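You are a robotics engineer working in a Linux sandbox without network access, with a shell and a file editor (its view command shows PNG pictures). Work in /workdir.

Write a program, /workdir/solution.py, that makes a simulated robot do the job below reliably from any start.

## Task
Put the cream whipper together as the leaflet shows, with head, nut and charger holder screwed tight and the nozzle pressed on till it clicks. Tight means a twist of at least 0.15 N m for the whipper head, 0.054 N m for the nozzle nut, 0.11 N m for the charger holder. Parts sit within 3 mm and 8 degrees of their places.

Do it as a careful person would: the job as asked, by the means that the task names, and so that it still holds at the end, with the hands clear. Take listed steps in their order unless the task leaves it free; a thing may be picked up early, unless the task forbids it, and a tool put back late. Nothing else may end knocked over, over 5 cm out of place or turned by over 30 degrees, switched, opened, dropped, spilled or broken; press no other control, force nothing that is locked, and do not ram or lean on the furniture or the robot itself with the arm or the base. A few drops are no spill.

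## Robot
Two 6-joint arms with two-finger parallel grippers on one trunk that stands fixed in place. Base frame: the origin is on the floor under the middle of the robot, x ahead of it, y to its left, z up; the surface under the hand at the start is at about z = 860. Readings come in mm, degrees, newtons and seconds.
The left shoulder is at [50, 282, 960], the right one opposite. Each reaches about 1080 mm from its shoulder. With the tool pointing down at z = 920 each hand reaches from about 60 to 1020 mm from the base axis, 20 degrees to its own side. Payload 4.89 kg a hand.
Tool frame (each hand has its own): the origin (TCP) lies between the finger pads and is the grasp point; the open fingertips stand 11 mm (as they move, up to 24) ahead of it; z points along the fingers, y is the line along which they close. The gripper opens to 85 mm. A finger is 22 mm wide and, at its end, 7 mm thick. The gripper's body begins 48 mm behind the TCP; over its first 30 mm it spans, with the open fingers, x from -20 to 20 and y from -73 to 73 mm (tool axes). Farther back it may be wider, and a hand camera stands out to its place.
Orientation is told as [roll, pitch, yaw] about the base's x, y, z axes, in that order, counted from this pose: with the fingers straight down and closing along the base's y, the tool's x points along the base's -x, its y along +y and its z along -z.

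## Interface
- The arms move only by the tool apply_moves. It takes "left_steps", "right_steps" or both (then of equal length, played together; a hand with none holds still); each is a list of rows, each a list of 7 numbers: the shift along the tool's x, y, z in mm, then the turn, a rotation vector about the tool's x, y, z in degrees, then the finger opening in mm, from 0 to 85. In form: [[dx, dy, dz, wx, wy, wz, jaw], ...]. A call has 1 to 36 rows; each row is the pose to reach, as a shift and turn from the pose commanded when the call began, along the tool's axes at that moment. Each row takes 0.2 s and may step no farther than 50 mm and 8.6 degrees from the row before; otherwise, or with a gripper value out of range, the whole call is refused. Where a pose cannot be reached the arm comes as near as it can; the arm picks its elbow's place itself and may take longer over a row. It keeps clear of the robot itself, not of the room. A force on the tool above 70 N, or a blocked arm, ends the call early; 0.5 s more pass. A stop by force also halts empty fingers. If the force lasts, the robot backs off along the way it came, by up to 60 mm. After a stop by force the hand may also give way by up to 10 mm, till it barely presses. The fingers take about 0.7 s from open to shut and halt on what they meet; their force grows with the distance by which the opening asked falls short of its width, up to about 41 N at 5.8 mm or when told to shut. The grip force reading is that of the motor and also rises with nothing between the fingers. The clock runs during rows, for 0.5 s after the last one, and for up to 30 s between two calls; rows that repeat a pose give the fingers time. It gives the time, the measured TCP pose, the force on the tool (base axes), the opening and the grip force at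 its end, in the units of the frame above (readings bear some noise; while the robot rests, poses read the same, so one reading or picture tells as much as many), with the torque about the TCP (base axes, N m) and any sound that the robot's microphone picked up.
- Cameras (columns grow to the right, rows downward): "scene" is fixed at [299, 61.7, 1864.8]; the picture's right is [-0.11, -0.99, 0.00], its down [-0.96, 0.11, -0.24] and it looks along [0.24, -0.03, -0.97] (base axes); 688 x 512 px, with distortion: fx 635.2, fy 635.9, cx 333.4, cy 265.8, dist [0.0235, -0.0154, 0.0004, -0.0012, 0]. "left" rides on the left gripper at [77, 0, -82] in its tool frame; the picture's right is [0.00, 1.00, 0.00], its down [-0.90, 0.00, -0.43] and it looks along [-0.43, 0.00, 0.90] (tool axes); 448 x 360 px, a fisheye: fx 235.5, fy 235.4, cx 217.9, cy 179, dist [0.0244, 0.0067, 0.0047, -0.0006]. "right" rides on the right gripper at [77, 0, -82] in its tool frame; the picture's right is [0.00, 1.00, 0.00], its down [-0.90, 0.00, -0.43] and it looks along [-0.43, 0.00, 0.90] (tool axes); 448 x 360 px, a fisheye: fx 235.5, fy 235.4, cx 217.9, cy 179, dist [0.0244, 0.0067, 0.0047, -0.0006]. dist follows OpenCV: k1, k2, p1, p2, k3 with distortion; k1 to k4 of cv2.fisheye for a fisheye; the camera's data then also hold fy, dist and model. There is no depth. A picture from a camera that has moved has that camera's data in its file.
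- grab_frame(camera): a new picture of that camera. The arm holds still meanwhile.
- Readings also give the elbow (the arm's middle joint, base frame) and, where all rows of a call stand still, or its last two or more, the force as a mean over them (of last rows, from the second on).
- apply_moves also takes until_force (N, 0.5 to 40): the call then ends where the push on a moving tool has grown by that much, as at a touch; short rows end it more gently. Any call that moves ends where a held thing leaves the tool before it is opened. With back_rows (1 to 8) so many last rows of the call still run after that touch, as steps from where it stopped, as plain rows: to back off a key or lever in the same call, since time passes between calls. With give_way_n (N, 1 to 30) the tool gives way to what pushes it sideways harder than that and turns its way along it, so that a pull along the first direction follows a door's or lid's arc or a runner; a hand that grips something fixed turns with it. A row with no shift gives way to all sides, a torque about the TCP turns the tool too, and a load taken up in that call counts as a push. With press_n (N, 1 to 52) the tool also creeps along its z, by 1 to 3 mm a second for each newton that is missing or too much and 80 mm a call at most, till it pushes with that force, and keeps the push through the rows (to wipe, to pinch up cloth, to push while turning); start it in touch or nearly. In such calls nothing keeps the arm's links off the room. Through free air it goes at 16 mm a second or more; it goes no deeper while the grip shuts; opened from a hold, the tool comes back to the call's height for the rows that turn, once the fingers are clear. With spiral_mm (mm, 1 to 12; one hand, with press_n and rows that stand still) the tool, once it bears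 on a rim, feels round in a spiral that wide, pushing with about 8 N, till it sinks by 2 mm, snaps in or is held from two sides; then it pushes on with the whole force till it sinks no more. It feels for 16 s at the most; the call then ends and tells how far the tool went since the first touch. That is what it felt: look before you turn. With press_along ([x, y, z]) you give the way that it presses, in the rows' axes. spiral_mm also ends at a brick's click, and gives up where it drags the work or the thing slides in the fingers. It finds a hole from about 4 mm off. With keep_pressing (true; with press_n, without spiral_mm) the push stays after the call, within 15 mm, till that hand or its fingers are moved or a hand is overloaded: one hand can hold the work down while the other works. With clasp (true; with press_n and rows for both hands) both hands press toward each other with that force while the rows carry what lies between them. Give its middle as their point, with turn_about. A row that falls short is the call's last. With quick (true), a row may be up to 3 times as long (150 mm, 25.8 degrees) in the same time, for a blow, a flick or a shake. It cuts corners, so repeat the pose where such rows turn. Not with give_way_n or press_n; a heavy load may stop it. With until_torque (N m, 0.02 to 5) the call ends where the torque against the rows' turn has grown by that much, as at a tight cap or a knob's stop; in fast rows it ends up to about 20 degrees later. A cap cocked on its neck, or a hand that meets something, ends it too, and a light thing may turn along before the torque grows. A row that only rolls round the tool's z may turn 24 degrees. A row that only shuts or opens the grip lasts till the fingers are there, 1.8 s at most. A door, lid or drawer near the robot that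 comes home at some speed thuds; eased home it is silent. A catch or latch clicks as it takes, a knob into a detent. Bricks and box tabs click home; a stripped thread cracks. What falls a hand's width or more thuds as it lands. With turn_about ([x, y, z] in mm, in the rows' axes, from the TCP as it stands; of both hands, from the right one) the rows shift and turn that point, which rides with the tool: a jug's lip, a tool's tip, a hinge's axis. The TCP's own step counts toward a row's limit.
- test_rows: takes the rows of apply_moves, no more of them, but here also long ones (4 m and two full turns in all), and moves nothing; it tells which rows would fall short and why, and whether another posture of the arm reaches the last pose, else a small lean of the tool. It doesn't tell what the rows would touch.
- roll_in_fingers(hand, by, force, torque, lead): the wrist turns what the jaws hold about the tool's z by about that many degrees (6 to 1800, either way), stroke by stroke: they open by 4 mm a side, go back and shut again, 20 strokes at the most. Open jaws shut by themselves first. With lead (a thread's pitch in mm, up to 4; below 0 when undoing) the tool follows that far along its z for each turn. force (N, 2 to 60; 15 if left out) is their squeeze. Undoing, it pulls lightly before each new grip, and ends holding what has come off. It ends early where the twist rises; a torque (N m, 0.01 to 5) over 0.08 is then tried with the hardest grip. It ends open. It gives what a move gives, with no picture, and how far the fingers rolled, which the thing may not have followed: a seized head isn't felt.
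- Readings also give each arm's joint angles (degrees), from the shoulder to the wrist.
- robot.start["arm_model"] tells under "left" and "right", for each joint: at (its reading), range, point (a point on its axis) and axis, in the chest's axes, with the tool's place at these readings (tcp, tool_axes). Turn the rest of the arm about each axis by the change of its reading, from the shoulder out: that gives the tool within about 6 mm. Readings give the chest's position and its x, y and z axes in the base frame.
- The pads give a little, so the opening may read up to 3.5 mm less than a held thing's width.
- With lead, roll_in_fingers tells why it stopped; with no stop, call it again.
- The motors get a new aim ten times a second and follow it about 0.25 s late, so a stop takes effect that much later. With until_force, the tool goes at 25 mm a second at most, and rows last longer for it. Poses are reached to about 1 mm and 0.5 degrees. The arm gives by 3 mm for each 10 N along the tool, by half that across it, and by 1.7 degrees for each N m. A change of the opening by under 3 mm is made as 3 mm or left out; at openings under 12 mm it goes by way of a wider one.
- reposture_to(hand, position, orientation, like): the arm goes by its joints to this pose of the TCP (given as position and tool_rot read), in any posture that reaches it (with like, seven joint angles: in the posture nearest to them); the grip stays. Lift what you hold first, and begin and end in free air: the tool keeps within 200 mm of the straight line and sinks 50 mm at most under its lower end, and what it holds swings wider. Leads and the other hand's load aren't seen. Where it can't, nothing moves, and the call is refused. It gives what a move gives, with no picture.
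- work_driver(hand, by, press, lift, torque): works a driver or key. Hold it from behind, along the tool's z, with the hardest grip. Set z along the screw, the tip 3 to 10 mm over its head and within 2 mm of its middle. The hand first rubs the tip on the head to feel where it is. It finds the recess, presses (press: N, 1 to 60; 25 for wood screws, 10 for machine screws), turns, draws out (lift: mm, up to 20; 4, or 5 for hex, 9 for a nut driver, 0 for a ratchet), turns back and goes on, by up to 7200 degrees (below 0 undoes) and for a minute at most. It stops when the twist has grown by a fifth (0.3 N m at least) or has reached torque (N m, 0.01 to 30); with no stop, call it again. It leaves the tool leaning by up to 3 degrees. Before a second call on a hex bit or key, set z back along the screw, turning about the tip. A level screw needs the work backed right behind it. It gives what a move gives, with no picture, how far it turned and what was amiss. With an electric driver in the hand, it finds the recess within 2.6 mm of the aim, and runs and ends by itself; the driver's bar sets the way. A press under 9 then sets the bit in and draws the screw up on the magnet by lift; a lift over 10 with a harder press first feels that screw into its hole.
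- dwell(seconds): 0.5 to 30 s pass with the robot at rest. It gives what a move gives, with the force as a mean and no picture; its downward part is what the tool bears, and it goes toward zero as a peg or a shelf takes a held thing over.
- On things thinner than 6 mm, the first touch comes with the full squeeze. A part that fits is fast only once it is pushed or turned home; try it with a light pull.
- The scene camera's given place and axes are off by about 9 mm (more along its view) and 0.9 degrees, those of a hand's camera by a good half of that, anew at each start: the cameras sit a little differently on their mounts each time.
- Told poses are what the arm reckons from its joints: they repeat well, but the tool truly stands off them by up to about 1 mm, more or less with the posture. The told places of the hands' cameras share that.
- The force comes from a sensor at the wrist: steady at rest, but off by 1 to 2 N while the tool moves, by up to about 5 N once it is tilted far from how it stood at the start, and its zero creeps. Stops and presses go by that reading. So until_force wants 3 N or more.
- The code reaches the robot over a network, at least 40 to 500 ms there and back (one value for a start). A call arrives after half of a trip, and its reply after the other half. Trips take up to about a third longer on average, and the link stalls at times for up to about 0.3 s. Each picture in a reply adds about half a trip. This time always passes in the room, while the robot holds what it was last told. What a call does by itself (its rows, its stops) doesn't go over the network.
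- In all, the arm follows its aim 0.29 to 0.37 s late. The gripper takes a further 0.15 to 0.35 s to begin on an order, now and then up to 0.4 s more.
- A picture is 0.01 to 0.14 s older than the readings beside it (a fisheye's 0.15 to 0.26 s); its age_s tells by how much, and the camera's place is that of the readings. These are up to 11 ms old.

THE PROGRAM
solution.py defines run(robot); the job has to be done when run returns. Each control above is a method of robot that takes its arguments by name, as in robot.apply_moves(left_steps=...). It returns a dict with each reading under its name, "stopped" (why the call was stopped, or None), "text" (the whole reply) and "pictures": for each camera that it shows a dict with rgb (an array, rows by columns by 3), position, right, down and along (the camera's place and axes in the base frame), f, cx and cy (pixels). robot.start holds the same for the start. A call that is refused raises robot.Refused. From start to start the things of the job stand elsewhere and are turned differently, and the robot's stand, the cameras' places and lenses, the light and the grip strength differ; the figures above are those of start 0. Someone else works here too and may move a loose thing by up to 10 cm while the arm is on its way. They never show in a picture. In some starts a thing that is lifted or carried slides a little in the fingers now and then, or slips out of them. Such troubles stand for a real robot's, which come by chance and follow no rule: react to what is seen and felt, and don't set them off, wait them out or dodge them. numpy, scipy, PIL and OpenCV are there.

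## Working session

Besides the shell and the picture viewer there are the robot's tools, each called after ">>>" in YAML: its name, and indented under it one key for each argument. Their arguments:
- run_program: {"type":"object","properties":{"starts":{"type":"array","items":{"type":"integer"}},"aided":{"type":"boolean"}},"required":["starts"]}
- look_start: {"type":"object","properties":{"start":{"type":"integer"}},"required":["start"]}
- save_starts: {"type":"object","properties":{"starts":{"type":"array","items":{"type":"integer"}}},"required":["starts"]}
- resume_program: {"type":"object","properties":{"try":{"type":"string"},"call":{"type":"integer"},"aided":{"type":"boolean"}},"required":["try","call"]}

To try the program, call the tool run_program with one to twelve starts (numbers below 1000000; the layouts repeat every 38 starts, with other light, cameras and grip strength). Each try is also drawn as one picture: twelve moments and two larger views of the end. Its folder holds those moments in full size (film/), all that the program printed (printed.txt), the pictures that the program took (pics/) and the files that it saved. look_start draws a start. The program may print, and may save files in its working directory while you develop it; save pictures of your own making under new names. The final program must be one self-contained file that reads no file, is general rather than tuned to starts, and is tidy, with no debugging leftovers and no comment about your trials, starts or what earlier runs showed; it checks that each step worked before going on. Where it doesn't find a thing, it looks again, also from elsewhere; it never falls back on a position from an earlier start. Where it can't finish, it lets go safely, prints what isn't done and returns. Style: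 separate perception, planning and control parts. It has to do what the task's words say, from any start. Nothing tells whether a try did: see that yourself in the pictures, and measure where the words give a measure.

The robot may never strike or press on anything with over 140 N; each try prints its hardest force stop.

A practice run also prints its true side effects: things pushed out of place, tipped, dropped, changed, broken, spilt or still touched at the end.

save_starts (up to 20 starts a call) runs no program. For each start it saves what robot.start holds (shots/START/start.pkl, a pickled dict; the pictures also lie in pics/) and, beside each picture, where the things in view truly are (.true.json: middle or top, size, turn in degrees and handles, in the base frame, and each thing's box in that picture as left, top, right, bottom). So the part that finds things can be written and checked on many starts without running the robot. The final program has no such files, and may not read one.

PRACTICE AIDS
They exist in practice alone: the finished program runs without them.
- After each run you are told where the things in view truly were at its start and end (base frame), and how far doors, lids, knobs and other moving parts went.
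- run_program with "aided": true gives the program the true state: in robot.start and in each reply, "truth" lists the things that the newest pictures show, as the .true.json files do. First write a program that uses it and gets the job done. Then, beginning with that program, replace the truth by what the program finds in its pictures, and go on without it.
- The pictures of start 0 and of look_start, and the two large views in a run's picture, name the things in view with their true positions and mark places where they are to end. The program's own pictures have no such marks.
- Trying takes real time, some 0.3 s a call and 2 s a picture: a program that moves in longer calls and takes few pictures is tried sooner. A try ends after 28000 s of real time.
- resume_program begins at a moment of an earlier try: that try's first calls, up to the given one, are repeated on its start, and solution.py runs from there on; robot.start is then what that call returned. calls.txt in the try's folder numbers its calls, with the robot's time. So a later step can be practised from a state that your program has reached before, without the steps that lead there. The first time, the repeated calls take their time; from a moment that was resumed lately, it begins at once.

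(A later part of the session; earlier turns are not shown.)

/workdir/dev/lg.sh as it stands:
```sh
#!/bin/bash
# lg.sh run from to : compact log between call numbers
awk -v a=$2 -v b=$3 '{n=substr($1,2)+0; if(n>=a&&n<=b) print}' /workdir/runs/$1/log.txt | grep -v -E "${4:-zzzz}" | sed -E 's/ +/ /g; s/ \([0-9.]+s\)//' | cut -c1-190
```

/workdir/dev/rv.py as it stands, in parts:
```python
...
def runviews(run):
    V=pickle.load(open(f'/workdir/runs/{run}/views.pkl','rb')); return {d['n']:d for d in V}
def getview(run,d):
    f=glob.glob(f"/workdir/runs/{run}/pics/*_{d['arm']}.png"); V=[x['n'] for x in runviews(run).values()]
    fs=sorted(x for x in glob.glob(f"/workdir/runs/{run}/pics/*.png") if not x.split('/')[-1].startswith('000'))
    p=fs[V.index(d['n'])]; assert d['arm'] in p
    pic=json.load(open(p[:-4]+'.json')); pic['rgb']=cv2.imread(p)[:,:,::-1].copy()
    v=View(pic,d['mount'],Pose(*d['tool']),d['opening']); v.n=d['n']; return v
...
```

```bash
cd /workdir && dev/lg.sh 038_start122 0 45; cat > /tmp/a.py <<'E'
exec(open('/workdir/dev/rv.py').read())
run='038_start122'; V=runviews(run); ns=[n for n in V if n<45]; print(ns)
for n in ns: 
    T=V[n]['truth']; print(n,V[n]['arm'],np.round(V[n]['tool'][0]),*[(k[:9],T[k]['centre'],T[k]['yaw']) for k in('nozzle nut','piping nozzle','charger holder') if k in T])
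vs=[getview(run,V[n]) for n in [ns[6]]+ns[-5:]]
cv2.imwrite('/tmp/m.png',np.vstack([np.hstack([v.rgb for v in vs[:3]]),np.hstack([v.rgb for v in vs[3:]])])[:,:,::-1])
E
python3 /tmp/a.py; sed -n 28,42p runs/038_start122/calls.txt | cut -c1-200
```

```text
[2 0] find_board (array([534.61, 109.25, 872. ]), 4.5)
[16 19] track [5, 7, 9] 0.62 bottle [525.3 64. 872. ] yaw0 tilt0.0 | true d[ 1.3 -1. ] z[872.0, 1007.0] tilt0
[16 19] track [5, 7, 9] 0.62 bottle [525.3 64. 872. ] yaw0 tilt0.0 | true d[ 1.3 -1. ] z[872.0, 1007.0] tilt0
[16 19] track [5, 7, 9] 0.40 bottle [532.3 60.3 872. ] yaw0 tilt0.0 | true d[ 8.3 -4.7] z[872.0, 1007.0] tilt0
[16 19] track [12, 14, 16] 0.45 bottle [518.6 59.7 872. ] yaw0 tilt0.0 | true d[-5.4 -5.3] z[872.0, 1007.0] tilt0
[16 19] track [12, 14, 16] 0.44 bottle [519.2 60.1 872. ] yaw0 tilt0.0 | true d[-4.8 -4.9] z[872.0, 1007.0] tilt0
[16 19] track [12, 14, 16] 0.00 bottle [598. 233.1 872. ] yaw0 tilt0.0 | true d[ 74. 168.1] z[872.0, 1007.0] tilt0
[22 34] calibrate [ 1.79 5.7 -6.44 -0.46 0.19 0.05] 0.88 bottle [524.3 64.2 872. ] yaw0 tilt0.0 | true d[ 0.3 -0.8] z[872.0, 1007.0] tilt0
[29 54] calibrate [-1.66 -2.53 3.67 -0.25 0.1 0.07] 0.91 bottle [524. 64.5 872. ] yaw0 tilt0.0 | true d[-0. -0.5] z[872.0, 1007.0] tilt0
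[29 54] find_whipper 12 0.67 bottle [524.1 64.4 872. ] yaw0 tilt0.0 | true d[ 0.1 -0.6] z[872.0, 1007.0] tilt0
[29 54] search 12 0.87 head [416.8 131.9 872. ] yaw-11 tilt0.0 | true d[0.3 0.8] z[872.0, 916.0] tilt0
[29 54] search 12 0.82 tube [614.7 175.4 872. ] yaw0 tilt0.0 | true d[ 0.7 -0.6] z[872.0, 924.0] tilt0
[29 54] search 12 0.92 gasket [467.4 327.9 890. ] yaw0 tilt0.0 | true d[1.4 0.9] z[890.0, 894.0] tilt0
[29 54] search 12 0.80 holder [538. -75.3 886.7] az129 | true d[ 0.9 -0.6] z[872.0, 901.0] tilt90
[29 54] search 12 0.94 charger [ 570.1 -130.1 872. ] yaw0 tilt0.0 | true d[ 0.1 -0.1] z[872.0, 937.0] tilt0
[29 54] search 12 0.83 nozzle [477.1 -89.9 880.6] az-160 | true d[0.5 0.6] z[872.0, 888.0] tilt90
[29 54] search 12 0.62 nut [ 421.9 -155. 881.3] az-43 | true d[-0.2 0.7] z[872.0, 891.0] tilt90
[29 54] adjust_mount [-2.19 -2.12 2.91 -0.06 0.27 -0.23]
[29 54] adjust_mount [ 1.83 6.2 -6.27 -0.28 0.18 -0.08]
[29 54] track 12 0.61 ring [587.4 -13.2 872. ] yaw4 tilt0.0
[29 54] > bring_in
[29 54] > handle nut
[29 54] plan_handling nut right merit 12.3 [ 438.7 -170.7 899.5] yaw137 ax[-0.37 0.34 -0.87] -> [ 482.6 -185.4 895. ] yaw150 ax[ 0.75 -0.43 -0.5 ]
[30 86] mv r 1 [330.1, -449.9, 1200.0] 0.0 F [0.4, 0.5, 0.1] Tz 0.0 w 70.6 
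[37 103] recognise [33, 35, 37] 0.38 nut [ 427.6 -161.6 872. ] yaw0 tilt0.0 | true d[-3.4 2.4] z[872.0, 891.0] tilt90
[37 103] recognise [33, 35, 37] 0.53 nut [ 421.2 -156.5 881.3] az-38 | true d[-0.2 -0.1] z[872.0, 891.0] tilt90
[37 103] plan_handling nut right merit 12.3 [ 439.2 -170.8 899.5] yaw142 ax[-0.39 0.31 -0.87] -> [ 482.6 -185.4 895. ] yaw150 ax[ 0.75 -0.43 -0.5 ]
[38 106] mv r 1 [431.3, -163.3, 925.6] -90.1 F [0.3, -0.2, 0.3] Tz 0.0 w 29.2 
[39 114] TRUTH nozzle nut [431.0, -164.0, 881.0] -> [416.0, -167.0, 875.0] tilt 48
[39 114] TRUTH piping nozzle [459.0, -97.0, 880.0] -> [492.0, -157.0, 880.0] tilt 90
[40 114] TRUTH nozzle nut [416.0, -167.0, 875.0] -> [397.0, -177.0, 858.0] tilt 95
[40 114] TRUTH charger holder [515.0, -45.0, 886.0] -> [520.0, -42.0, 886.0] tilt 89
[40 114] track [40] 0.33 nut [ 414.8 -159.4 881.3] az-41 | true d[27.2 9.7] z[847.0, 869.0] tilt95
[40 114] !! in handle the nut has shifted
[40 114] > free_hands
[41 116] TRUTH nozzle nut [397.0, -177.0, 858.0] -> [-185.0, -657.0, 9.0] tilt 90
[41 116] mv r 5 [438.9, -170.8, 970.0] 141.6 F [0.2, -0.4, -0.5] Tz -0.02 w 29.2 heard: thud, thud
[41 116] > fit tube
[41 116] > handle tube
[41 116] plan_handling tube left merit 13.6 [614.7 175.4 940. ] yaw-10 ax[ 0. 0. -1.] -> None
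[42 118] mv l 1 [329.8, 449.7, 1200.1] -0.1 F [-0.4, 1.1, 0.1] Tz 0.0 w 70.6 
[1, 2, 5, 7, 9, 12, 14, 16, 18, 20, 22, 25, 27, 29, 33, 35, 37, 40]
1 left [ 406.  245. 1267.] ('nozzle nu', [431.0, -164.0, 881.0], -48.0) ('piping no', [459.0, -97.0, 880.0], 21.0) ('charger h', [514.0, -46.0, 886.0], 127.0)
2 right [ 386.  -43. 1240.] ('nozzle nu', [431.0, -164.0, 881.0], -48.0) ('piping no', [459.0, -97.0, 880.0], 21.0) ('charger h', [514.0, -46.0, 886.0], 127.0)
5 left [ 484.  436. 1072.] ('nozzle nu', [431.0, -164.0, 881.0], -48.0) ('piping no', [459.0, -97.0, 880.0], 21.0) ('charger h', [514.0, -46.0, 886.0], 127.0)
7 left [ 494.  306. 1072.] ('nozzle nu', [431.0, -164.0, 881.0], -48.0) ('piping no', [459.0, -97.0, 880.0], 21.0) ('charger h', [514.0, -46.0, 886.0], 127.0)
9 left [ 505.  172. 1072.] ('nozzle nu', [431.0, -164.0, 881.0], -48.0) ('piping no', [459.0, -97.0, 880.0], 21.0) ('charger h', [514.0, -46.0, 886.0], 127.0)
12 right [ 535. -222. 1072.] ('nozzle nu', [431.0, -164.0, 881.0], -48.0) ('piping no', [459.0, -97.0, 880.0], 21.0) ('charger h', [514.0, -46.0, 886.0], 127.0)
14 right [ 526.  -92. 1072.] ('nozzle nu', [431.0, -164.0, 881.0], -48.0) ('piping no', [459.0, -97.0, 880.0], 21.0) ('charger h', [514.0, -46.0, 886.0], 127.0)
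16 right [ 515.   43. 1072.] ('nozzle nu', [431.0, -164.0, 881.0], -48.0) ('piping no', [459.0, -97.0, 880.0], 21.0) ('charger h', [514.0, -46.0, 886.0], 127.0)
18 right [ 526.   64. 1047.] ('nozzle nu', [431.0, -164.0, 881.0], -48.0) ('piping no', [459.0, -97.0, 880.0], 21.0) ('charger h', [514.0, -46.0, 886.0], 127.0)
20 right [ 526.   64. 1047.] ('nozzle nu', [431.0, -164.0, 881.0], -48.0) ('piping no', [459.0, -97.0, 880.0], 21.0) ('charger h', [514.0, -46.0, 886.0], 127.0)
22 right [ 525.   64. 1047.] ('nozzle nu', [431.0, -164.0, 881.0], -48.0) ('piping no', [459.0, -97.0, 880.0], 21.0) ('charger h', [514.0, -46.0, 886.0], 127.0)
25 left [ 524.   64. 1046.] ('nozzle nu', [431.0, -164.0, 881.0], -48.0) ('piping no', [459.0, -97.0, 880.0], 21.0) ('charger h', [514.0, -46.0, 886.0], 127.0)
27 left [ 524.   64. 1047.] ('nozzle nu', [431.0, -164.0, 881.0], -48.0) ('piping no', [459.0, -97.0, 880.0], 21.0) ('charger h', [514.0, -46.0, 886.0], 127.0)
29 left [ 524.   64. 1047.] ('nozzle nu', [431.0, -164.0, 881.0], -48.0) ('piping no', [459.0, -97.0, 880.0], 21.0) ('charger h', [514.0, -46.0, 886.0], 127.0)
33 right [ 431. -164.  926.] ('nozzle nu', [431.0, -164.0, 881.0], -48.0) ('piping no', [459.0, -97.0, 880.0], 21.0) ('charger h', [514.0, -46.0, 886.0], 127.0)
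35 right [ 431. -163.  925.] ('nozzle nu', [431.0, -164.0, 881.0], -48.0) ('piping no', [459.0, -97.0, 880.0], 21.0) ('charger h', [514.0, -46.0, 886.0], 127.0)
37 right [ 431. -163.  926.] ('nozzle nu', [431.0, -164.0, 881.0], -48.0) ('piping no', [459.0, -97.0, 880.0], 21.0) ('charger h', [514.0, -46.0, 886.0], 127.0)
40 right [ 439. -170.  925.] ('nozzle nu', [397.0, -177.0, 858.0], 38.0) ('piping no', [492.0, -157.0, 880.0], -100.0) ('charger h', [520.0, -42.0, 886.0], 38.0)
28 54.4 s apply_moves
29 54.5 s grab_frame
30 85.9 s apply_moves
31 89.4 s apply_moves
32 94.5 s apply_moves
33 94.6 s grab_frame
34 98.9 s apply_moves
35 99.0 s grab_frame
36 103.2 s apply_moves
37 103.3 s grab_frame
38 106.3 s apply_moves
39 113.5 s apply_moves
40 113.7 s grab_frame
41 115.5 s apply_moves
42 118.1 s apply_moves
```

View /tmp/m.png

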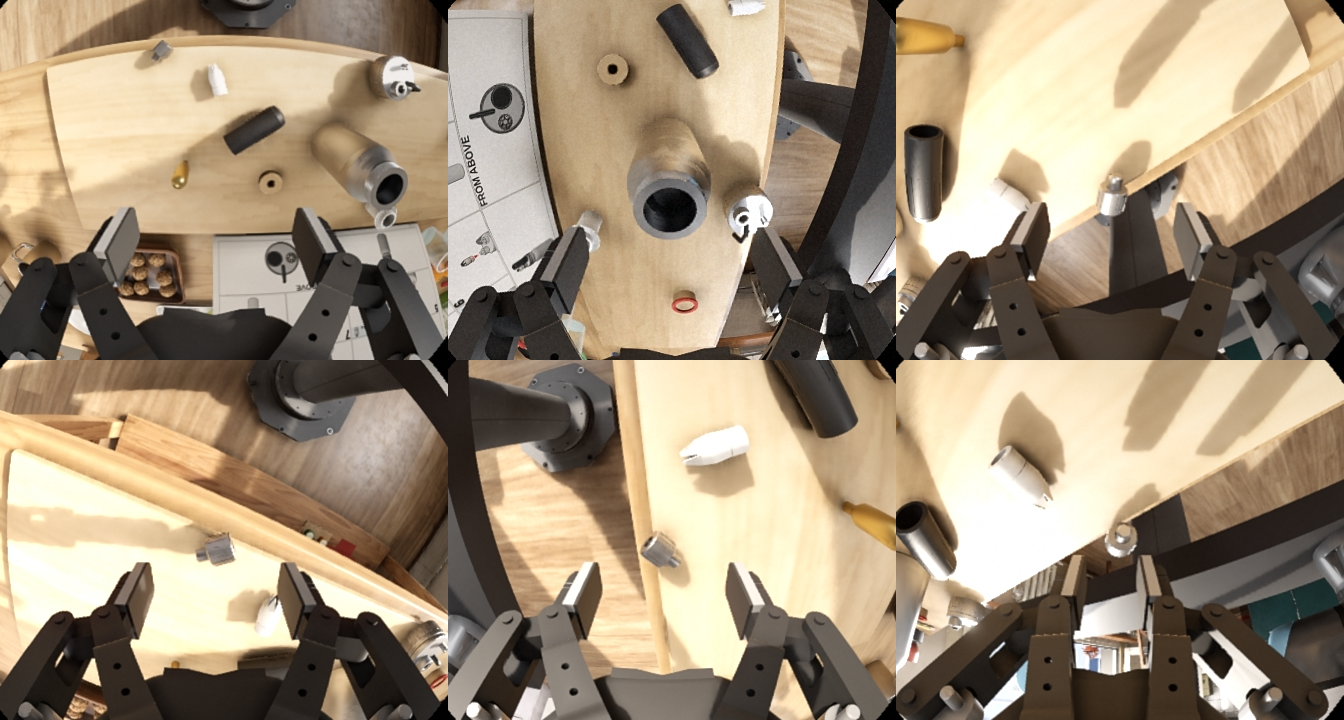

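```bash
cd /workdir && grep -n "> fit\|!! in" runs/038_start88/log.txt | cut -c1-100; dev/lg.sh 038_start88 505 700 'search 6|until_for=6|mv . 1 ' | head -90
```

```text
40:[51 127] > fit tube
67:[82 189] > fit gasket
98:[118 250] > fit head
113:[132 284] !! in insert the head has slipped out
123:[147 302] > fit gasket
185:[228 499] > fit nut
282:[360 794] > fit nozzle
295:[377 836] !! in set_down the nozzle has slipped out
296:[377 836] !! in handle the nozzle has slipped out
315:[406 887] !! in set_down the nozzle has slipped out
316:[406 887] !! in handle the nozzle has slipped out
351:[459 991] !! in insert the nozzle has slipped out
386:[507 1088] !! in insert the nozzle has slipped out
431:[567 1204] > fit charger
455:[593 1259] > fit holder
485:[630 1355] !! in land the holder did not meet its seat
486:[630 1355] !! in insert the holder did not meet its seat
494:[637 1372] > fit charger
506:[642 1381] !! in finish the charger is not on the whipper
516:[662 1411] !! in finish the charger is not on the whipper
545:[699 1477] !! in finish the charger did not sit right
[505 1082] > insert nozzle
[505 1082] plan_insertion [ 441. 35.5 1077.3] yaw35 ax[ 0. -0. -1.]
[505 1082] plan_ascent [429.3 -85.2 931.3] yaw35 ax[ 0. -0. -1.]
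[507 1088] mv r 11 [437.9, 6.2, 1093.8] 35.0 F [-0.6, -0.1, -1.0] Tz 0.01 w 0.0 stopped in row 9 (right hand): the held thing heard: thud
[507 1088] !! in insert the nozzle has slipped out
[507 1088] > free_hands
[508 1089] > survey
[523 1107] find_whipper 6 0.64 head [448.2 20.9 997. ] yaw-63 tilt0.0 | true d[0.3 0.5] z[997.0, 1041.0] tilt0
[523 1107] > handle nozzle
[523 1107] plan_handling nozzle right merit 4.3 [434.7 -40.7 904.5] yaw96 ax[-0.04 0.34 -0.94] -> [ 392.5 -159.1 904.5] yaw-99 ax[-0.05 -0.34 -0.94]
[528 1123] recognise [526, 528] 0.64 nozzle [433.4 -32.9 872. ] yaw0 tilt0.0 | true d[0.4 0.1] z[872.0, 910.0] tilt0
[528 1123] recognise [526, 528] 0.27 nozzle [435.4 -10.3 880.6] az-95 | true d[0.8 4. ] z[872.0, 910.0] tilt0
[528 1123] plan_handling nozzle right merit 4.3 [434.2 -41.1 904.5] yaw96 ax[-0.04 0.34 -0.94] -> [ 392.5 -159.1 904.5] yaw-99 ax[-0.05 -0.34 -0.94]
[531 1129] track [531] 0.55 nozzle [433.1 -32.3 872. ] yaw0 tilt0.0 | true d[0.1 0.7] z[872.0, 910.0] tilt0
[534 1135] > set_down
[536 1145] mv r 16 until_for=3.0 [392.7, -158.9, 903.8] -98.9 F [-1.0, -0.1, 0.0] Tz 0.08 w 16.1 stopped in row 14 (right hand): the force on 
[539 1149] > handle nozzle
[539 1149] plan_handling nozzle right merit 12.9 [ 391.3 -167.6 905.6] yaw20 ax[ 0. 0. -1.] -> None
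[544 1160] find_whipper [542, 544] 0.67 head [448.2 21.1 997. ] yaw-64 tilt0.0 | true d[0.3 0.6] z[997.0, 1041.0] tilt0
[548 1168] recognise [546, 548] 0.55 nozzle [ 391.5 -167.9 872. ] yaw0 tilt0.0 | true d[-0.5 0.1] z[872.0, 910.0] tilt0
[548 1168] recognise [546, 548] 0.23 nozzle [ 413. -183.2 880.6] az144 | true d[ 5.9 -4.1] z[872.0, 910.0] tilt0
[548 1168] plan_handling nozzle right merit 12.9 [ 391.5 -167.9 906. ] yaw20 ax[ 0. 0. -1.] -> None
[551 1173] track [551] 0.51 nozzle [ 391.6 -167.9 872. ] yaw0 tilt0.0 | true d[-0.4 0.1] z[872.0, 910.0] tilt0
[554 1179] > insert nozzle
[554 1179] plan_insertion [ 440.9 35.3 1077.3] yaw35 ax[ 0. 0. -1.]
[554 1179] plan_ascent [429.3 -85.3 931.3] yaw35 ax[ 0. 0. -1.]
[557 1185] track [557] 0.66 head [448.2 20.4 997. ] yaw-63 tilt0.0 | true d[0.3 0.1] z[997.0, 1041.0] tilt0
[558 1188] mv r 15 until_for=3.0 [440.8, 35.5, 1084.7] 35.2 F [-1.2, 0.5, -1.2] Tz 0.03 w 16.1 stopped in row 12 (right hand): the force on 
[558 1188] = land 0.1
[558 1188] > secure nozzle
[559 1191] mv r 7 press_n=28 [440.7, 35.7, 1077.1] 35.2 F [-2.4, 0.2, 21.6] Tz 0.03 w 16.1 heard: snap
[562 1195] > finish nozzle
[567 1204] find_whipper [565, 567] 0.65 head [448.6 20.4 997. ] yaw-63 tilt0.0 | true d[-0.3 -0. ] z[997.0, 1041.0] tilt0
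[567 1204] gauge [565, 567] 0.64 nozzle [ 441.1 35.6 1043.6] yaw15 tilt0.6 | true d[-0.1 0.7] z[1043.0, 1081.0] tilt0
[567 1204] track [565, 567] 0.27 nut [ 441.3 35. 1027. ] yaw39 tilt0.0 | true d[ 0.3 -0. ] z[1027.0, 1052.0] tilt0
[567 1204] > fit charger
[567 1204] > handle charger
[567 1204] plan_handling charger right merit 12.1 [367.7 -17.2 929.9] yaw40 ax[ 0. 0. -1.] -> None
[571 1210] find_whipper [569, 571] 0.67 head [448.6 20.5 997. ] yaw-63 tilt0.0 | true d[-0.3 0.1] z[997.0, 1041.0] tilt0
[575 1220] recognise [573, 575] 0.74 charger [367.4 -17.6 872. ] yaw0 tilt0.0 | true d[0.4 0.4] z[872.0, 937.0] tilt0
[575 1220] recognise [573, 575] 0.21 charger [393.3 -0.6 880.7] az-154 | true d[-3.1 3.1] z[872.0, 937.0] tilt0
[575 1220] plan_handling charger right merit 12.1 [367.4 -17.6 929.9] yaw40 ax[ 0. 0. -1.] -> None
[578 1227] track [578] 0.73 charger [367.3 -17.5 872. ] yaw0 tilt0.0 | true d[0.3 0.5] z[872.0, 937.0] tilt0
[581 1234] > insert charger
[581 1234] plan_insertion [ 455. 7.6 1084.7] yaw-65 ax[ 0. -0. -1.]
[581 1234] plan_ascent [433.1 -68.5 984.7] yaw-65 ax[ 0. -0. -1.]
[584 1242] track [584] 0.62 head [448.3 20.3 997. ] yaw-63 tilt0.0 | true d[-0.6 -0.1] z[997.0, 1041.0] tilt0
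[585 1247] mv r 22 until_for=3.0 [455.1, 7.3, 1084.5] -65.1 F [-1.1, -0.1, -0.9] Tz 0.03 w 17.7 stopped in row 20 (right hand): the force on 
[585 1247] = land -0.2
[585 1247] > secure charger
[588 1251] > finish charger
[593 1259] find_whipper [591, 593] 0.64 head [448.6 20.6 997. ] yaw-63 tilt0.0 | true d[-0.2 0.2] z[997.0, 1041.0] tilt0
[593 1259] gauge [591, 593] 0.65 charger [ 455.4 8.2 1026.8] yaw-105 tilt0.3 | true d[0.5 0. ] z[1027.0, 1092.0] tilt0
[593 1259] track [591, 593] 0.63 nozzle [ 441.2 35.6 1043. ] yaw15 tilt0.0 | true d[0.2 0.6] z[1043.0, 1081.0] tilt0
[593 1259] > fit holder
[593 1259] > handle holder
[593 1259] plan_handling holder right merit 6.2 [ 508.3 -251.4 903.5] yaw-128 ax[-0.31 -0.4 -0.87] -> [ 407.4 -162.9 897.2] yaw15 ax[-0.84 -0.22 -0.5 ]
[599 1271] recognise [595, 597, 599] 0.16 holder [ 521.7 -232.7 872. ] yaw0 tilt0.0 | true d[5.7 9.3] z[869.0, 903.0] tilt90
[599 1271] recognise [595, 597, 599] 0.70 holder [ 492.6 -271.3 886.7] az52 | true d[-0.6 -0.2] z[869.0, 903.0] tilt90
[599 1271] plan_handling holder right merit 6.5 [ 508.2 -251.4 903.5] yaw-128 ax[-0.31 -0.39 -0.87] -> [ 407.4 -162.9 897.2] yaw15 ax[-0.84 -0.22 -0.5 ]
[602 1277] track [602] 0.59 holder [ 493.2 -270.8 886.7] az52 | true d[-0.1 0.2] z[869.0, 903.0] tilt90
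[605 1282] > set_down
[607 1292] mv r 16 until_for=3.0 [407.9, -163.1, 897.0] 15.3 F [-1.8, -0.4, -2.3] Tz 0.1 w 28.5 stopped in row 14 (right hand): the force on 
[610 1296] > handle holder
[610 1296] plan_handling holder right merit 13.1 [ 391.9 -167.4 949.8] yaw170 ax[ 0. 0. -1.] -> None
[615 1307] find_whipper [613, 615] 0.64 head [448.5 20.8 997. ] yaw-63 tilt0.0 | true d[-0.4 0.4] z[997.0, 1041.0] tilt0
[619 1315] recognise [617, 619] 0.53 holder [ 389.7 -167.5 872. ] yaw0 tilt0.0 | true d[-0.3 0.5] z[872.0, 947.0] tilt0
[619 1315] recognise [617, 619] 0.14 holder [ 425.3 -192.8 886.7] az131 | true d[11.2 3.2] z[872.0, 947.0] tilt0
[619 1315] plan_handling holder right merit 13.1 [ 389.7 -167.5 950.4] yaw170 ax[ 0. 0. -1.] -> None
[622 1324] track [622] 0.55 holder [ 388.9 -167.4 872. ] yaw0 tilt0.0 | true d[-1.1 0.6] z[872.0, 947.0] tilt0
[625 1329] > insert holder
[625 1329] plan_insertion [ 454.5 8.2 1105.6] yaw-160 ax[ 0. 0. -1.]
[625 1329] plan_ascent [ 517.2 78.6 1005.6] yaw-160 ax[ 0. 0. -1.]
[628 1340] track [628] 0.50 head [448.5 21.6 997. ] yaw-64 tilt0.0 | true d[-0.2 1.1] z[997.0, 1041.0] tilt0
[629 1349] mv r 36 until_for=3.0 [454.7, 8.4, 1138.5] -160.2 F [-0.3, -0.2, -0.9] Tz 0.03 w 26.7 
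[630 1355] mv r 28 until_for=3.0 [454.7, 8.5, 1106.2] -160.2 F [-0.6, -0.1, -1.3] Tz 0.02 w 26.7 
[630 1355] !! in land the holder did not meet its seat
[630 1355] !! in insert the holder did not meet its seat
[630 1355] > free_hands
[631 1357] > set_down
[633 1366] mv r 16 until_for=3.0 [389.9, -167.2, 945.3] 170.0 F [-0.8, -0.4, -1.2] Tz 0.04 w 26.7 
[635 1368] TRUTH charger holder [391.0, -168.0, 930.0] -> [392.0, -161.0, 932.0] tilt 1
[636 1370] TRUTH charger holder [392.0, -161.0, 932.0] -> [392.0, -161.0, 1015.0] tilt 1
[637 1372] TRUTH charger holder [392.0, -161.0, 1015.0] -> [392.0, -162.0, 1060.0] tilt 1
[637 1372] > fit charger
[637 1372] > finish charger
[638 1373] TRUTH charger holder [392.0, -162.0, 1060.0] -> [395.0, -147.0, 1066.0] tilt 1
[639 1377] TRUTH gas charger [455.0, 8.0, 1059.0] -> [456.0, 12.0, 1059.0] tilt 10
[639 1377] TRUTH charger holder [395.0, -147.0, 1066.0] -> [498.0, -144.0, 886.0] tilt 90
[639 1377] mv r 15 [449.0, 21.3, 1102.9] 90.1 F [-1.1, -0.5, -0.9] Tz 0.05 w 70.1 heard: thud
```

```bash
cd /workdir && dev/lg.sh 038_start88 622 640 | grep "mv\|TRUTH"; dev/lg.sh 038_start88 640 730 'until_for=6' | head -60; cat > /tmp/a.py <<'E'
exec(open('/workdir/dev/rv.py').read())
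run='038_start88'; V=runviews(run); ns=[n for n in V if 620<n<665]; print(ns)
for n in ns[:4]: 
    T=V[n]['truth']; print(n,V[n]['arm'],np.round(V[n]['tool'][0]),*[(k[:9],T[k]['centre'],T[k]['tilt']) for k in('gas charger','charger holder') if k in T])
vs=[getview(run,V[n]) for n in ns[:4]+ns[-2:]]
cv2.imwrite('/tmp/m.png',np.vstack([np.hstack([v.rgb for v in vs[:3]]),np.hstack([v.rgb for v in vs[3:]])])[:,:,::-1])
E
python3 /tmp/a.py
```

```text
[623 1326] mv r 9 until_for=6 [389.5, -167.2, 950.5] 169.8 F [-0.6, -0.1, -0.7] Tz 0.04 w 40.3 
[624 1328] mv r 1 [389.5, -167.2, 950.6] 169.8 F [-0.7, 0.1, -0.4] Tz 0.04 w 28.5 
[629 1349] mv r 36 until_for=3.0 [454.7, 8.4, 1138.5] -160.2 F [-0.3, -0.2, -0.9] Tz 0.03 w 26.7 
[630 1355] mv r 28 until_for=3.0 [454.7, 8.5, 1106.2] -160.2 F [-0.6, -0.1, -1.3] Tz 0.02 w 26.7 
[633 1366] mv r 16 until_for=3.0 [389.9, -167.2, 945.3] 170.0 F [-0.8, -0.4, -1.2] Tz 0.04 w 26.7 
[635 1368] TRUTH charger holder [391.0, -168.0, 930.0] -> [392.0, -161.0, 932.0] tilt 1
[635 1368] mv r 1 [389.9, -167.2, 945.2] 170.0 F [-0.9, -0.2, -1.1] Tz 0.04 w 40.0 
[636 1370] TRUTH charger holder [392.0, -161.0, 932.0] -> [392.0, -161.0, 1015.0] tilt 1
[637 1372] TRUTH charger holder [392.0, -161.0, 1015.0] -> [392.0, -162.0, 1060.0] tilt 1
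[638 1373] TRUTH charger holder [392.0, -162.0, 1060.0] -> [395.0, -147.0, 1066.0] tilt 1
[638 1373] mv r 1 [389.8, -167.4, 1073.3] 170.0 F [-1.0, -0.4, -1.7] Tz 0.02 w 70.1 
[639 1377] TRUTH gas charger [455.0, 8.0, 1059.0] -> [456.0, 12.0, 1059.0] tilt 10
[639 1377] TRUTH charger holder [395.0, -147.0, 1066.0] -> [498.0, -144.0, 886.0] tilt 90
[639 1377] mv r 15 [449.0, 21.3, 1102.9] 90.1 F [-1.1, -0.5, -0.9] Tz 0.05 w 70.1 heard: thud
[640 1377] TRUTH charger holder [498.0, -144.0, 886.0] -> [497.0, -148.0, 886.0] tilt 90
[640 1377] TRUTH charger holder [498.0, -144.0, 886.0] -> [497.0, -148.0, 886.0] tilt 90
[641 1381] TRUTH charger holder [497.0, -148.0, 886.0] -> [495.0, -154.0, 886.0] tilt 89
[642 1381] find_whipper [640, 642] 0.64 head [448.6 20.7 997. ] yaw-64 tilt0.0 | true d[-0.2 0.3] z[997.0, 1041.0] tilt0
[642 1381] gauge [640, 642] 0.48 charger [ 455.2 9.9 1025.8] yaw-105 tilt3.9 | true d[ 0.2 -0.1] z[1026.0, 1093.0] tilt10
[642 1381] track [640, 642] 0.60 nozzle [ 441.1 35.8 1043. ] yaw15 tilt0.0 | true d[0.1 0.8] z[1043.0, 1081.0] tilt0
[642 1381] !! in finish the charger is not on the whipper
[642 1381] > free_hands
[643 1383] > survey
[658 1401] find_whipper 6 0.48 head [448.9 20.5 997. ] yaw-63 tilt0.0 | true d[0. 0.2] z[997.0, 1041.0] tilt0
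[658 1401] search 6 0.78 holder [ 459.1 -143.7 886.7] az-15 | true d[-0.2 0.8] z[866.0, 906.0] tilt89
[658 1401] search 6 0.12 charger [ 587. -150.9 880.7] az110 | true d[ 119.8 -132.3] z[1026.0, 1093.0] tilt10
[658 1401] > finish charger
[662 1411] find_whipper [660, 662] 0.65 head [448.7 20.5 997. ] yaw-63 tilt0.0 | true d[-0.2 0.1] z[997.0, 1041.0] tilt0
[662 1411] gauge [660, 662] 0.54 charger [ 455.3 10.3 1026.7] yaw-63 tilt3.6 | true d[ 0.4 -0. ] z[1026.0, 1093.0] tilt10
[662 1411] track [660, 662] 0.62 nozzle [ 441.1 35.5 1043. ] yaw15 tilt0.0 | true d[0.1 0.5] z[1043.0, 1081.0] tilt0
[662 1411] !! in finish the charger is not on the whipper
[662 1411] > free_hands
[663 1413] > survey
[677 1430] find_whipper 6 0.46 head [448.7 20.6 997. ] yaw-63 tilt0.0 | true d[-0.2 0.3] z[997.0, 1041.0] tilt0
[677 1430] search 6 0.78 holder [ 459.3 -143.7 886.7] az-15 | true d[-0.1 0.7] z[866.0, 906.0] tilt89
[677 1430] search 6 0.13 charger [ 466.5 -128.9 880.7] az-1 | true d[ 43.1 -141.3] z[1026.0, 1093.0] tilt10
[677 1430] > finish charger
[681 1440] find_whipper [679, 681] 0.64 head [448.6 20.6 997. ] yaw-63 tilt0.0 | true d[-0.3 0.2] z[997.0, 1041.0] tilt0
[681 1440] gauge [679, 681] 0.54 charger [ 454.9 10. 1025.2] yaw-63 tilt4.3 | true d[0.2 0.1] z[1026.0, 1093.0] tilt10
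[681 1440] track [679, 681] 0.59 nozzle [ 440.8 36. 1043. ] yaw15 tilt0.0 | true d[-0.2 1. ] z[1043.0, 1081.0] tilt0
[681 1440] > mend charger
[681 1440] plan_regrip right 6.6 [ 454.9 10. 1083.1] yaw-36 ax[ 0. 0. -1.]
[683 1444] mv r 1 [449.2, 20.1, 1126.0] 90.0 F [-0.4, 0.2, -1.3] Tz 0.01 w 28.8 
[686 1453] mv r 1 [455.6, 9.7, 1083.1] -35.9 F [-1.1, -1.4, -0.2] Tz 0.03 w 17.1 
[687 1455] > insert charger
[687 1455] plan_insertion [ 454.4 6.6 1085. ] yaw-63 ax[ 0.06 0.04 -1. ]
[687 1455] plan_ascent None
[689 1458] track [689] 0.65 head [448.4 20.4 997. ] yaw-62 tilt0.0 | true d[-0.5 0.1] z[997.0, 1041.0] tilt0
[690 1462] mv r 22 until_for=3.0 [454.3, 6.9, 1093.4] -62.6 F [-0.6, 0.0, -0.5] Tz 0.03 w 17.1 stopped in row 12 (right hand): the force on 
[690 1462] = land 8.4
[692 1465] mv r 17 until_for=3.0 [455.6, 6.6, 1093.5] -63.1 F [-0.4, 0.1, -0.8] Tz 0.03 w 17.1 stopped in row 7 (right hand): the force on t
[692 1465] = land 8.5
[694 1468] mv r 17 until_for=3.0 [455.0, 7.8, 1093.6] -62.6 F [-0.3, -0.3, -0.4] Tz 0.03 w 17.1 stopped in row 7 (right hand): the force on t
[694 1468] = land 8.6
[696 1473] mv r 17 until_for=3.0 [453.0, 6.9, 1083.0] -62.6 F [-1.2, -0.2, -0.6] Tz 0.04 w 17.1 stopped in row 16 (right hand): the force on 
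[696 1473] = land -2.0
[696 1473] > secure charger
[698 1475] mv r 1 [453.9, 7.5, 1083.4] -62.6 F [-0.5, -0.3, -0.8] Tz 0.03 w 28.8 
[699 1477] !! in finish the charger did not sit right
[699 1477] > free_hands
[700 1479] > finish charger
[701 1480] mv r 1 [448.8, 4.5, 1158.0] -62.6 F [-0.4, -0.3, -1.3] Tz 0.02 w 70.1 
[706 1488] find_whipper [704, 706] 0.65 head [448.9 20.3 997. ] yaw-62 tilt0.0 | true d[-0.1 -0. ] z[997.0, 1041.0] tilt0
[706 1488] gauge [704, 706] 0.68 charger [ 456. 8. 1027.] yaw-89 tilt0.4 | true d[-0.2 1. ] z[1027.0, 1092.0] tilt0
[706 1488] track [704, 706] 0.62 nozzle [ 441.1 35.2 1043. ] yaw16 tilt0.0 | true d[0.1 0.2] z[1043.0, 1081.0] tilt0
[706 1488] > handle holder
[706 1488] plan_handling holder right merit 3.8 [ 483.7 -150.3 903.5] yaw165 ax[-0.48 0.13 -0.87] -> [ 407.4 -162.9 897.2] yaw15 ax[-0.84 -0.22 -0.5 ]
[712 1500] recognise [708, 710, 712] 0.19 holder [ 504.3 -157. 872. ] yaw0 tilt0.0 | true d[ 9.3 -3. ] z[866.0, 906.0] tilt89
[712 1500] recognise [708, 710, 712] 0.67 holder [ 459.3 -143.6 886.7] az-15 | true d[-0.1 0.9] z[866.0, 906.0] tilt89
[712 1500] plan_handling holder right merit 3.9 [ 483.7 -150.1 903.5] yaw165 ax[-0.48 0.13 -0.87] -> [ 407.4 -162.9 897.2] yaw15 ax[-0.84 -0.22 -0.5 ]
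[713 1504] mv r 1 [494.9, -153.2, 936.6] -90.2 F [-0.5, -0.2, -0.8] Tz 0.03 w 40.0 
[715 1512] track [715] 0.66 holder [ 459.7 -143.5 886.7] az-15 | true d[0.3 0.7] z[866.0, 906.0] tilt89
[717 1516] mv r 1 [483.3, -150.1, 903.8] 165.1 F [-0.6, -0.2, -2.1] Tz 0.05 w 26.7 
[718 1518] > set_down
[720 1527] mv r 16 until_for=3.0 [407.8, -162.6, 896.5] 15.3 F [-1.9, -0.5, -1.9] Tz 0.08 w 26.7 stopped in row 13 (right hand): the force on 
[622, 628, 640, 642, 646, 648, 650, 654, 656, 658, 660, 662]
622 right [ 390. -167.  982.] ('gas charg', [455.0, 8.0, 1059.0], 0) ('charger h', [390.0, -168.0, 909.0], 0)
628 right [ 454.    8. 1201.] ('gas charg', [455.0, 8.0, 1059.0], 0) ('charger h', [455.0, 8.0, 1186.0], 0)
640 right [ 449.   21. 1103.] ('gas charg', [456.0, 12.0, 1059.0], 10) ('charger h', [497.0, -148.0, 886.0], 90)
642 right [ 448.   21. 1102.] ('gas charg', [456.0, 12.0, 1059.0], 10) ('charger h', [495.0, -154.0, 886.0], 89)
```

View /tmp/m.png

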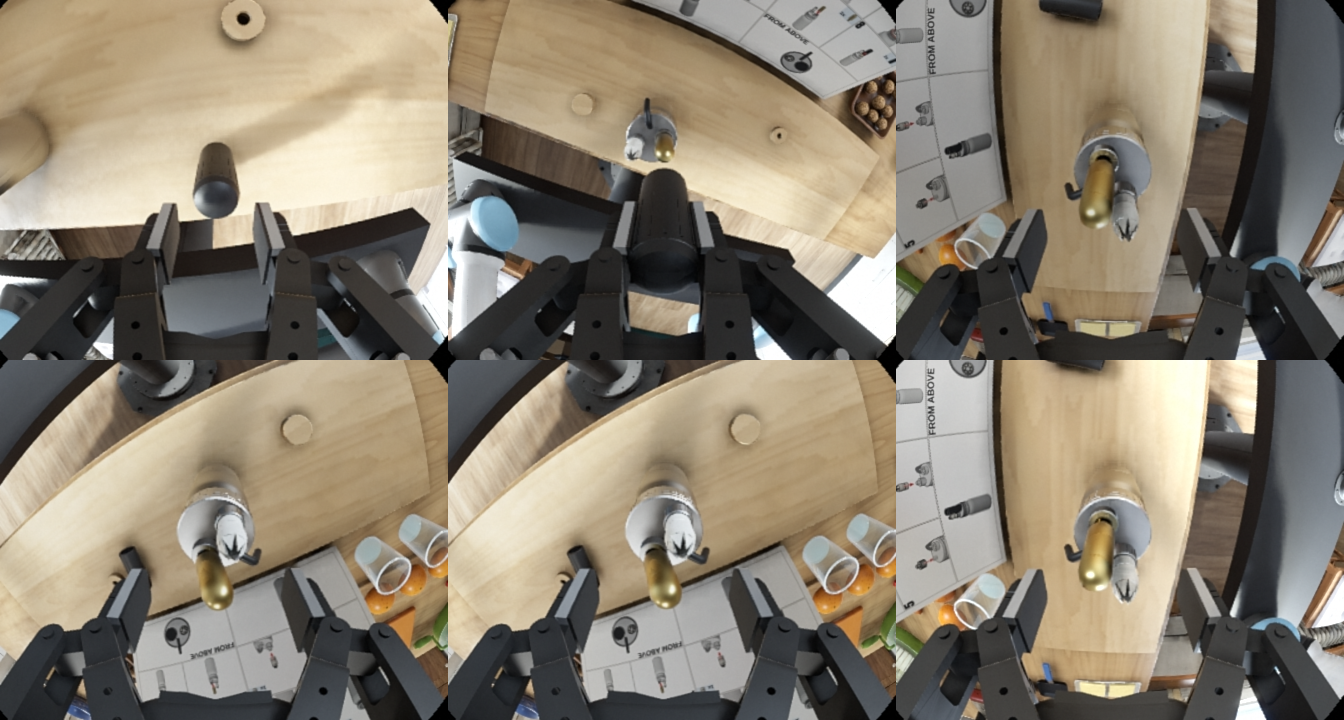

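```bash
cd /workdir && grep "> fit\|!! in" runs/038_start119/log.txt | cut -c1-100 | tr '\n' ';'; echo; dev/lg.sh 038_start119 455 700 'search 6|mv . 1 |find_whipper|gauge|recognise.* 0\.[012]. |> ' | cut -c1-170 | head -80
```

```text
[29 53] > fit tube;[39 104] !! in handle the tube is no longer where it was;[81 209] > fit gasket;[120 280] > fit head;[179 432] > fit nut;[323 770] > fit nozzle;[372 873] > fit charger;[398 924] > fit holder;[429 995] !! in set_down the holder has slipped out;[429 995] !! in handle the holder has slipped out;[444 1014] > fit charger;[464 1061] !! in handle the fingers did not get all the way down;[465 1063] > fit charger;[480 1101] !! in handle the fingers did not get all the way down;[496 1121] > fit charger;[536 1227] !! in set_down the holder has slipped out;[536 1227] !! in handle the holder has slipped out;[552 1247] > fit charger;[571 1292] !! in handle the fingers did not get all the way down;[587 1313] > fit charger;[602 1353] !! in handle the left arm was held up;[616 1370] > fit charger;[679 1537] !! in land the holder did not meet its seat;[679 1537] !! in insert the holder did not meet its seat;[686 1553] > fit charger;
[457 1050] recognise [453, 455, 457] 0.53 holder [ 369.1 -243.2 886.7] az-147 | true d[1.3 0.5] z[866.0, 906.0] tilt89
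[463 1060] track [463] 0.50 holder [ 368.4 -244.4 886.7] az-149 | true d[-0.1 0.3] z[866.0, 906.0] tilt89
[464 1061] mv l 9 until_for=6 [335.2, -265.8, 935.1] 36.1 F [-0.3, -1.2, 0.7] Tz 0.05 w 40.1 
[464 1061] !! in handle the fingers did not get all the way down
[470 1073] track [468, 470] 0.50 nozzle [ 464.1 -64.1 1043. ] yaw45 tilt0.0 | true d[ 0.1 -0.1] z[1043.0, 1081.0] tilt0
[476 1089] recognise [472, 474, 476] 0.54 holder [ 368.9 -243.3 886.7] az-147 | true d[1. 0.6] z[866.0, 906.0] tilt89
[479 1099] track [479] 0.52 holder [ 368.7 -244.3 886.7] az-149 | true d[0.1 0.6] z[866.0, 906.0] tilt89
[480 1101] mv l 9 until_for=6 [348.1, -256.7, 917.3] 33.3 F [-0.3, -1.8, 0.2] Tz 0.1 w 40.1 
[480 1101] !! in handle the fingers did not get all the way down
[503 1143] track [501, 503] 0.53 nozzle [ 463.9 -64. 1043. ] yaw45 tilt0.0 | true d[-0.1 -0. ] z[1043.0, 1081.0] tilt0
[511 1162] recognise [507, 509, 511] 0.60 holder [ 368.9 -243.7 886.7] az-148 | true d[0.7 0.6] z[866.0, 906.0] tilt89
[514 1171] track [514] 0.55 holder [ 369.6 -244.5 886.7] az-149 | true d[0.9 0.6] z[866.0, 906.0] tilt89
[515 1174] mv r 11 until_for=6 [342.6, -260.4, 900.8] 32.1 F [0.1, -0.6, 0.1] Tz 0.0 w 40.5 
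[519 1186] mv r 16 until_for=3.0 [349.3, -229.5, 900.8] -137.4 F [0.7, -0.6, -0.3] Tz -0.02 w 26.8 stopped in row 13 (right hand): the force on 
[529 1203] recognise [525, 527, 529] 0.60 holder [ 327.3 -252.2 886.7] az45 | true d[ 0.4 -1.1] z[866.0, 906.0] tilt89
[532 1215] track [532] 0.55 holder [ 326.4 -250.8 886.7] az44 | true d[ 0.1 -0.4] z[866.0, 906.0] tilt89
[533 1218] mv r 8 until_for=6 [359.1, -225.7, 907.4] -129.1 F [0.3, -0.7, 0.2] Tz -0.04 w 39.5 
[536 1227] mv r 28 [373.2, -215.9, 942.5] 24.9 F [0.9, -0.4, -0.1] Tz -0.09 w 0.0 stopped in row 27 (right hand): the held thin
[536 1227] !! in set_down the holder has slipped out
[536 1227] !! in handle the holder has slipped out
[557 1260] track [555, 557] 0.51 nozzle [ 463.8 -64.2 1043. ] yaw45 tilt0.0 | true d[-0.2 -0.2] z[1043.0, 1081.0] tilt0
[564 1280] recognise [560, 562, 564] 0.55 holder [ 365.2 -217.6 886.7] az-153 | true d[0.2 0.8] z[866.0, 906.0] tilt89
[570 1291] track [570] 0.54 holder [ 364.8 -217.3 886.7] az-153 | true d[0.1 0.8] z[866.0, 906.0] tilt89
[571 1292] mv l 9 until_for=6 [342.3, -229.5, 936.3] 27.7 F [-0.8, -1.6, 0.3] Tz 0.08 w 40.1 
[571 1292] !! in handle the fingers did not get all the way down
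[594 1330] track [592, 594] 0.53 nozzle [ 464. -64.2 1043. ] yaw44 tilt0.0 | true d[ 0. -0.2] z[1043.0, 1081.0] tilt0
[600 1343] recognise [596, 598, 600] 0.56 holder [ 365.3 -217.5 886.7] az-153 | true d[0.4 0.9] z[866.0, 906.0] tilt89
[602 1353] !! in handle the left arm was held up
[622 1390] track [620, 622] 0.52 nozzle [ 464.1 -64.1 1043. ] yaw45 tilt0.0 | true d[ 0.1 -0.1] z[1043.0, 1081.0] tilt0
[629 1409] recognise [625, 627, 629] 0.62 holder [ 365.7 -218. 886.7] az-153 | true d[0.7 0.5] z[866.0, 906.0] tilt89
[632 1418] track [632] 0.58 holder [ 365.7 -217.8 886.7] az-153 | true d[0.9 0.4] z[866.0, 906.0] tilt89
[633 1421] mv r 11 until_for=6 [338.0, -231.8, 900.9] 26.5 F [0.1, -0.5, -0.3] Tz 0.0 w 40.5 
[637 1433] mv r 16 until_for=3.0 [349.6, -228.8, 901.3] -137.1 F [0.5, -0.3, 0.7] Tz 0.01 w 26.8 stopped in row 14 (right hand): the force on 
[647 1450] recognise [643, 645, 647] 0.53 holder [ 325.1 -248.2 886.7] az38 | true d[ 0.1 -1.4] z[866.0, 906.0] tilt89
[651 1463] track [651] 0.53 holder [ 325.7 -248. 886.7] az40 | true d[-0.1 -0.2] z[866.0, 906.0] tilt89
[652 1466] mv r 9 until_for=6 [357.4, -222.5, 903.1] -141.8 F [0.0, -0.7, 0.0] Tz -0.02 w 39.5 
[656 1478] mv r 16 until_for=3.0 [369.5, -220.5, 913.8] 15.1 F [0.0, 0.1, 0.6] Tz 0.0 w 26.8 stopped in row 13 (right hand): the force on 
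[668 1502] recognise [666, 668] 0.46 holder [ 352.7 -225. 872. ] yaw0 tilt0.0 | true d[-0.3 -0. ] z[872.0, 947.0] tilt0
[671 1508] track [671] 0.48 holder [ 352.3 -225. 872. ] yaw0 tilt0.0 | true d[-0.7 -0. ] z[872.0, 947.0] tilt0
[672 1511] mv r 9 until_for=6 [352.9, -224.5, 950.7] 160.0 F [0.3, -0.2, -0.2] Tz 0.0 w 40.1 
[674 1514] plan_insertion [ 432.8 -66.2 1104.8] yaw-165 ax[-0. 0. -1.]
[674 1514] plan_ascent [ 362.2 -34.7 1004.8] yaw-165 ax[-0. 0. -1.]
[677 1522] track [677] 0.52 head [446.6 -64.4 997. ] yaw-178 tilt0.0 | true d[-0.1 0.7] z[997.0, 1041.0] tilt0
[678 1531] mv r 36 until_for=3.0 [432.7, -65.5, 1137.8] -164.8 F [0.4, -0.1, -0.6] Tz 0.0 w 28.3 
[679 1537] mv r 28 until_for=3.0 [433.0, -65.4, 1107.3] -164.8 F [0.5, 0.1, -0.2] Tz 0.0 w 28.3 stopped in row 27 (right hand): the force on 
[679 1537] !! in land the holder did not meet its seat
[679 1537] !! in insert the holder did not meet its seat
[682 1547] mv r 16 until_for=3.0 [352.3, -225.3, 946.2] 160.0 F [0.5, -0.4, 0.6] Tz 0.0 w 28.3 
[691 1562] track [689, 691] 0.51 nozzle [ 463.3 -63.4 1043. ] yaw45 tilt0.0 | true d[ 0.3 -0.4] z[1043.0, 1081.0] tilt0
[699 1577] recognise [697, 699] 0.46 holder [ 352.6 -225.6 872. ] yaw0 tilt0.0 | true d[ 0.6 -0.6] z[872.0, 947.0] tilt0
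```

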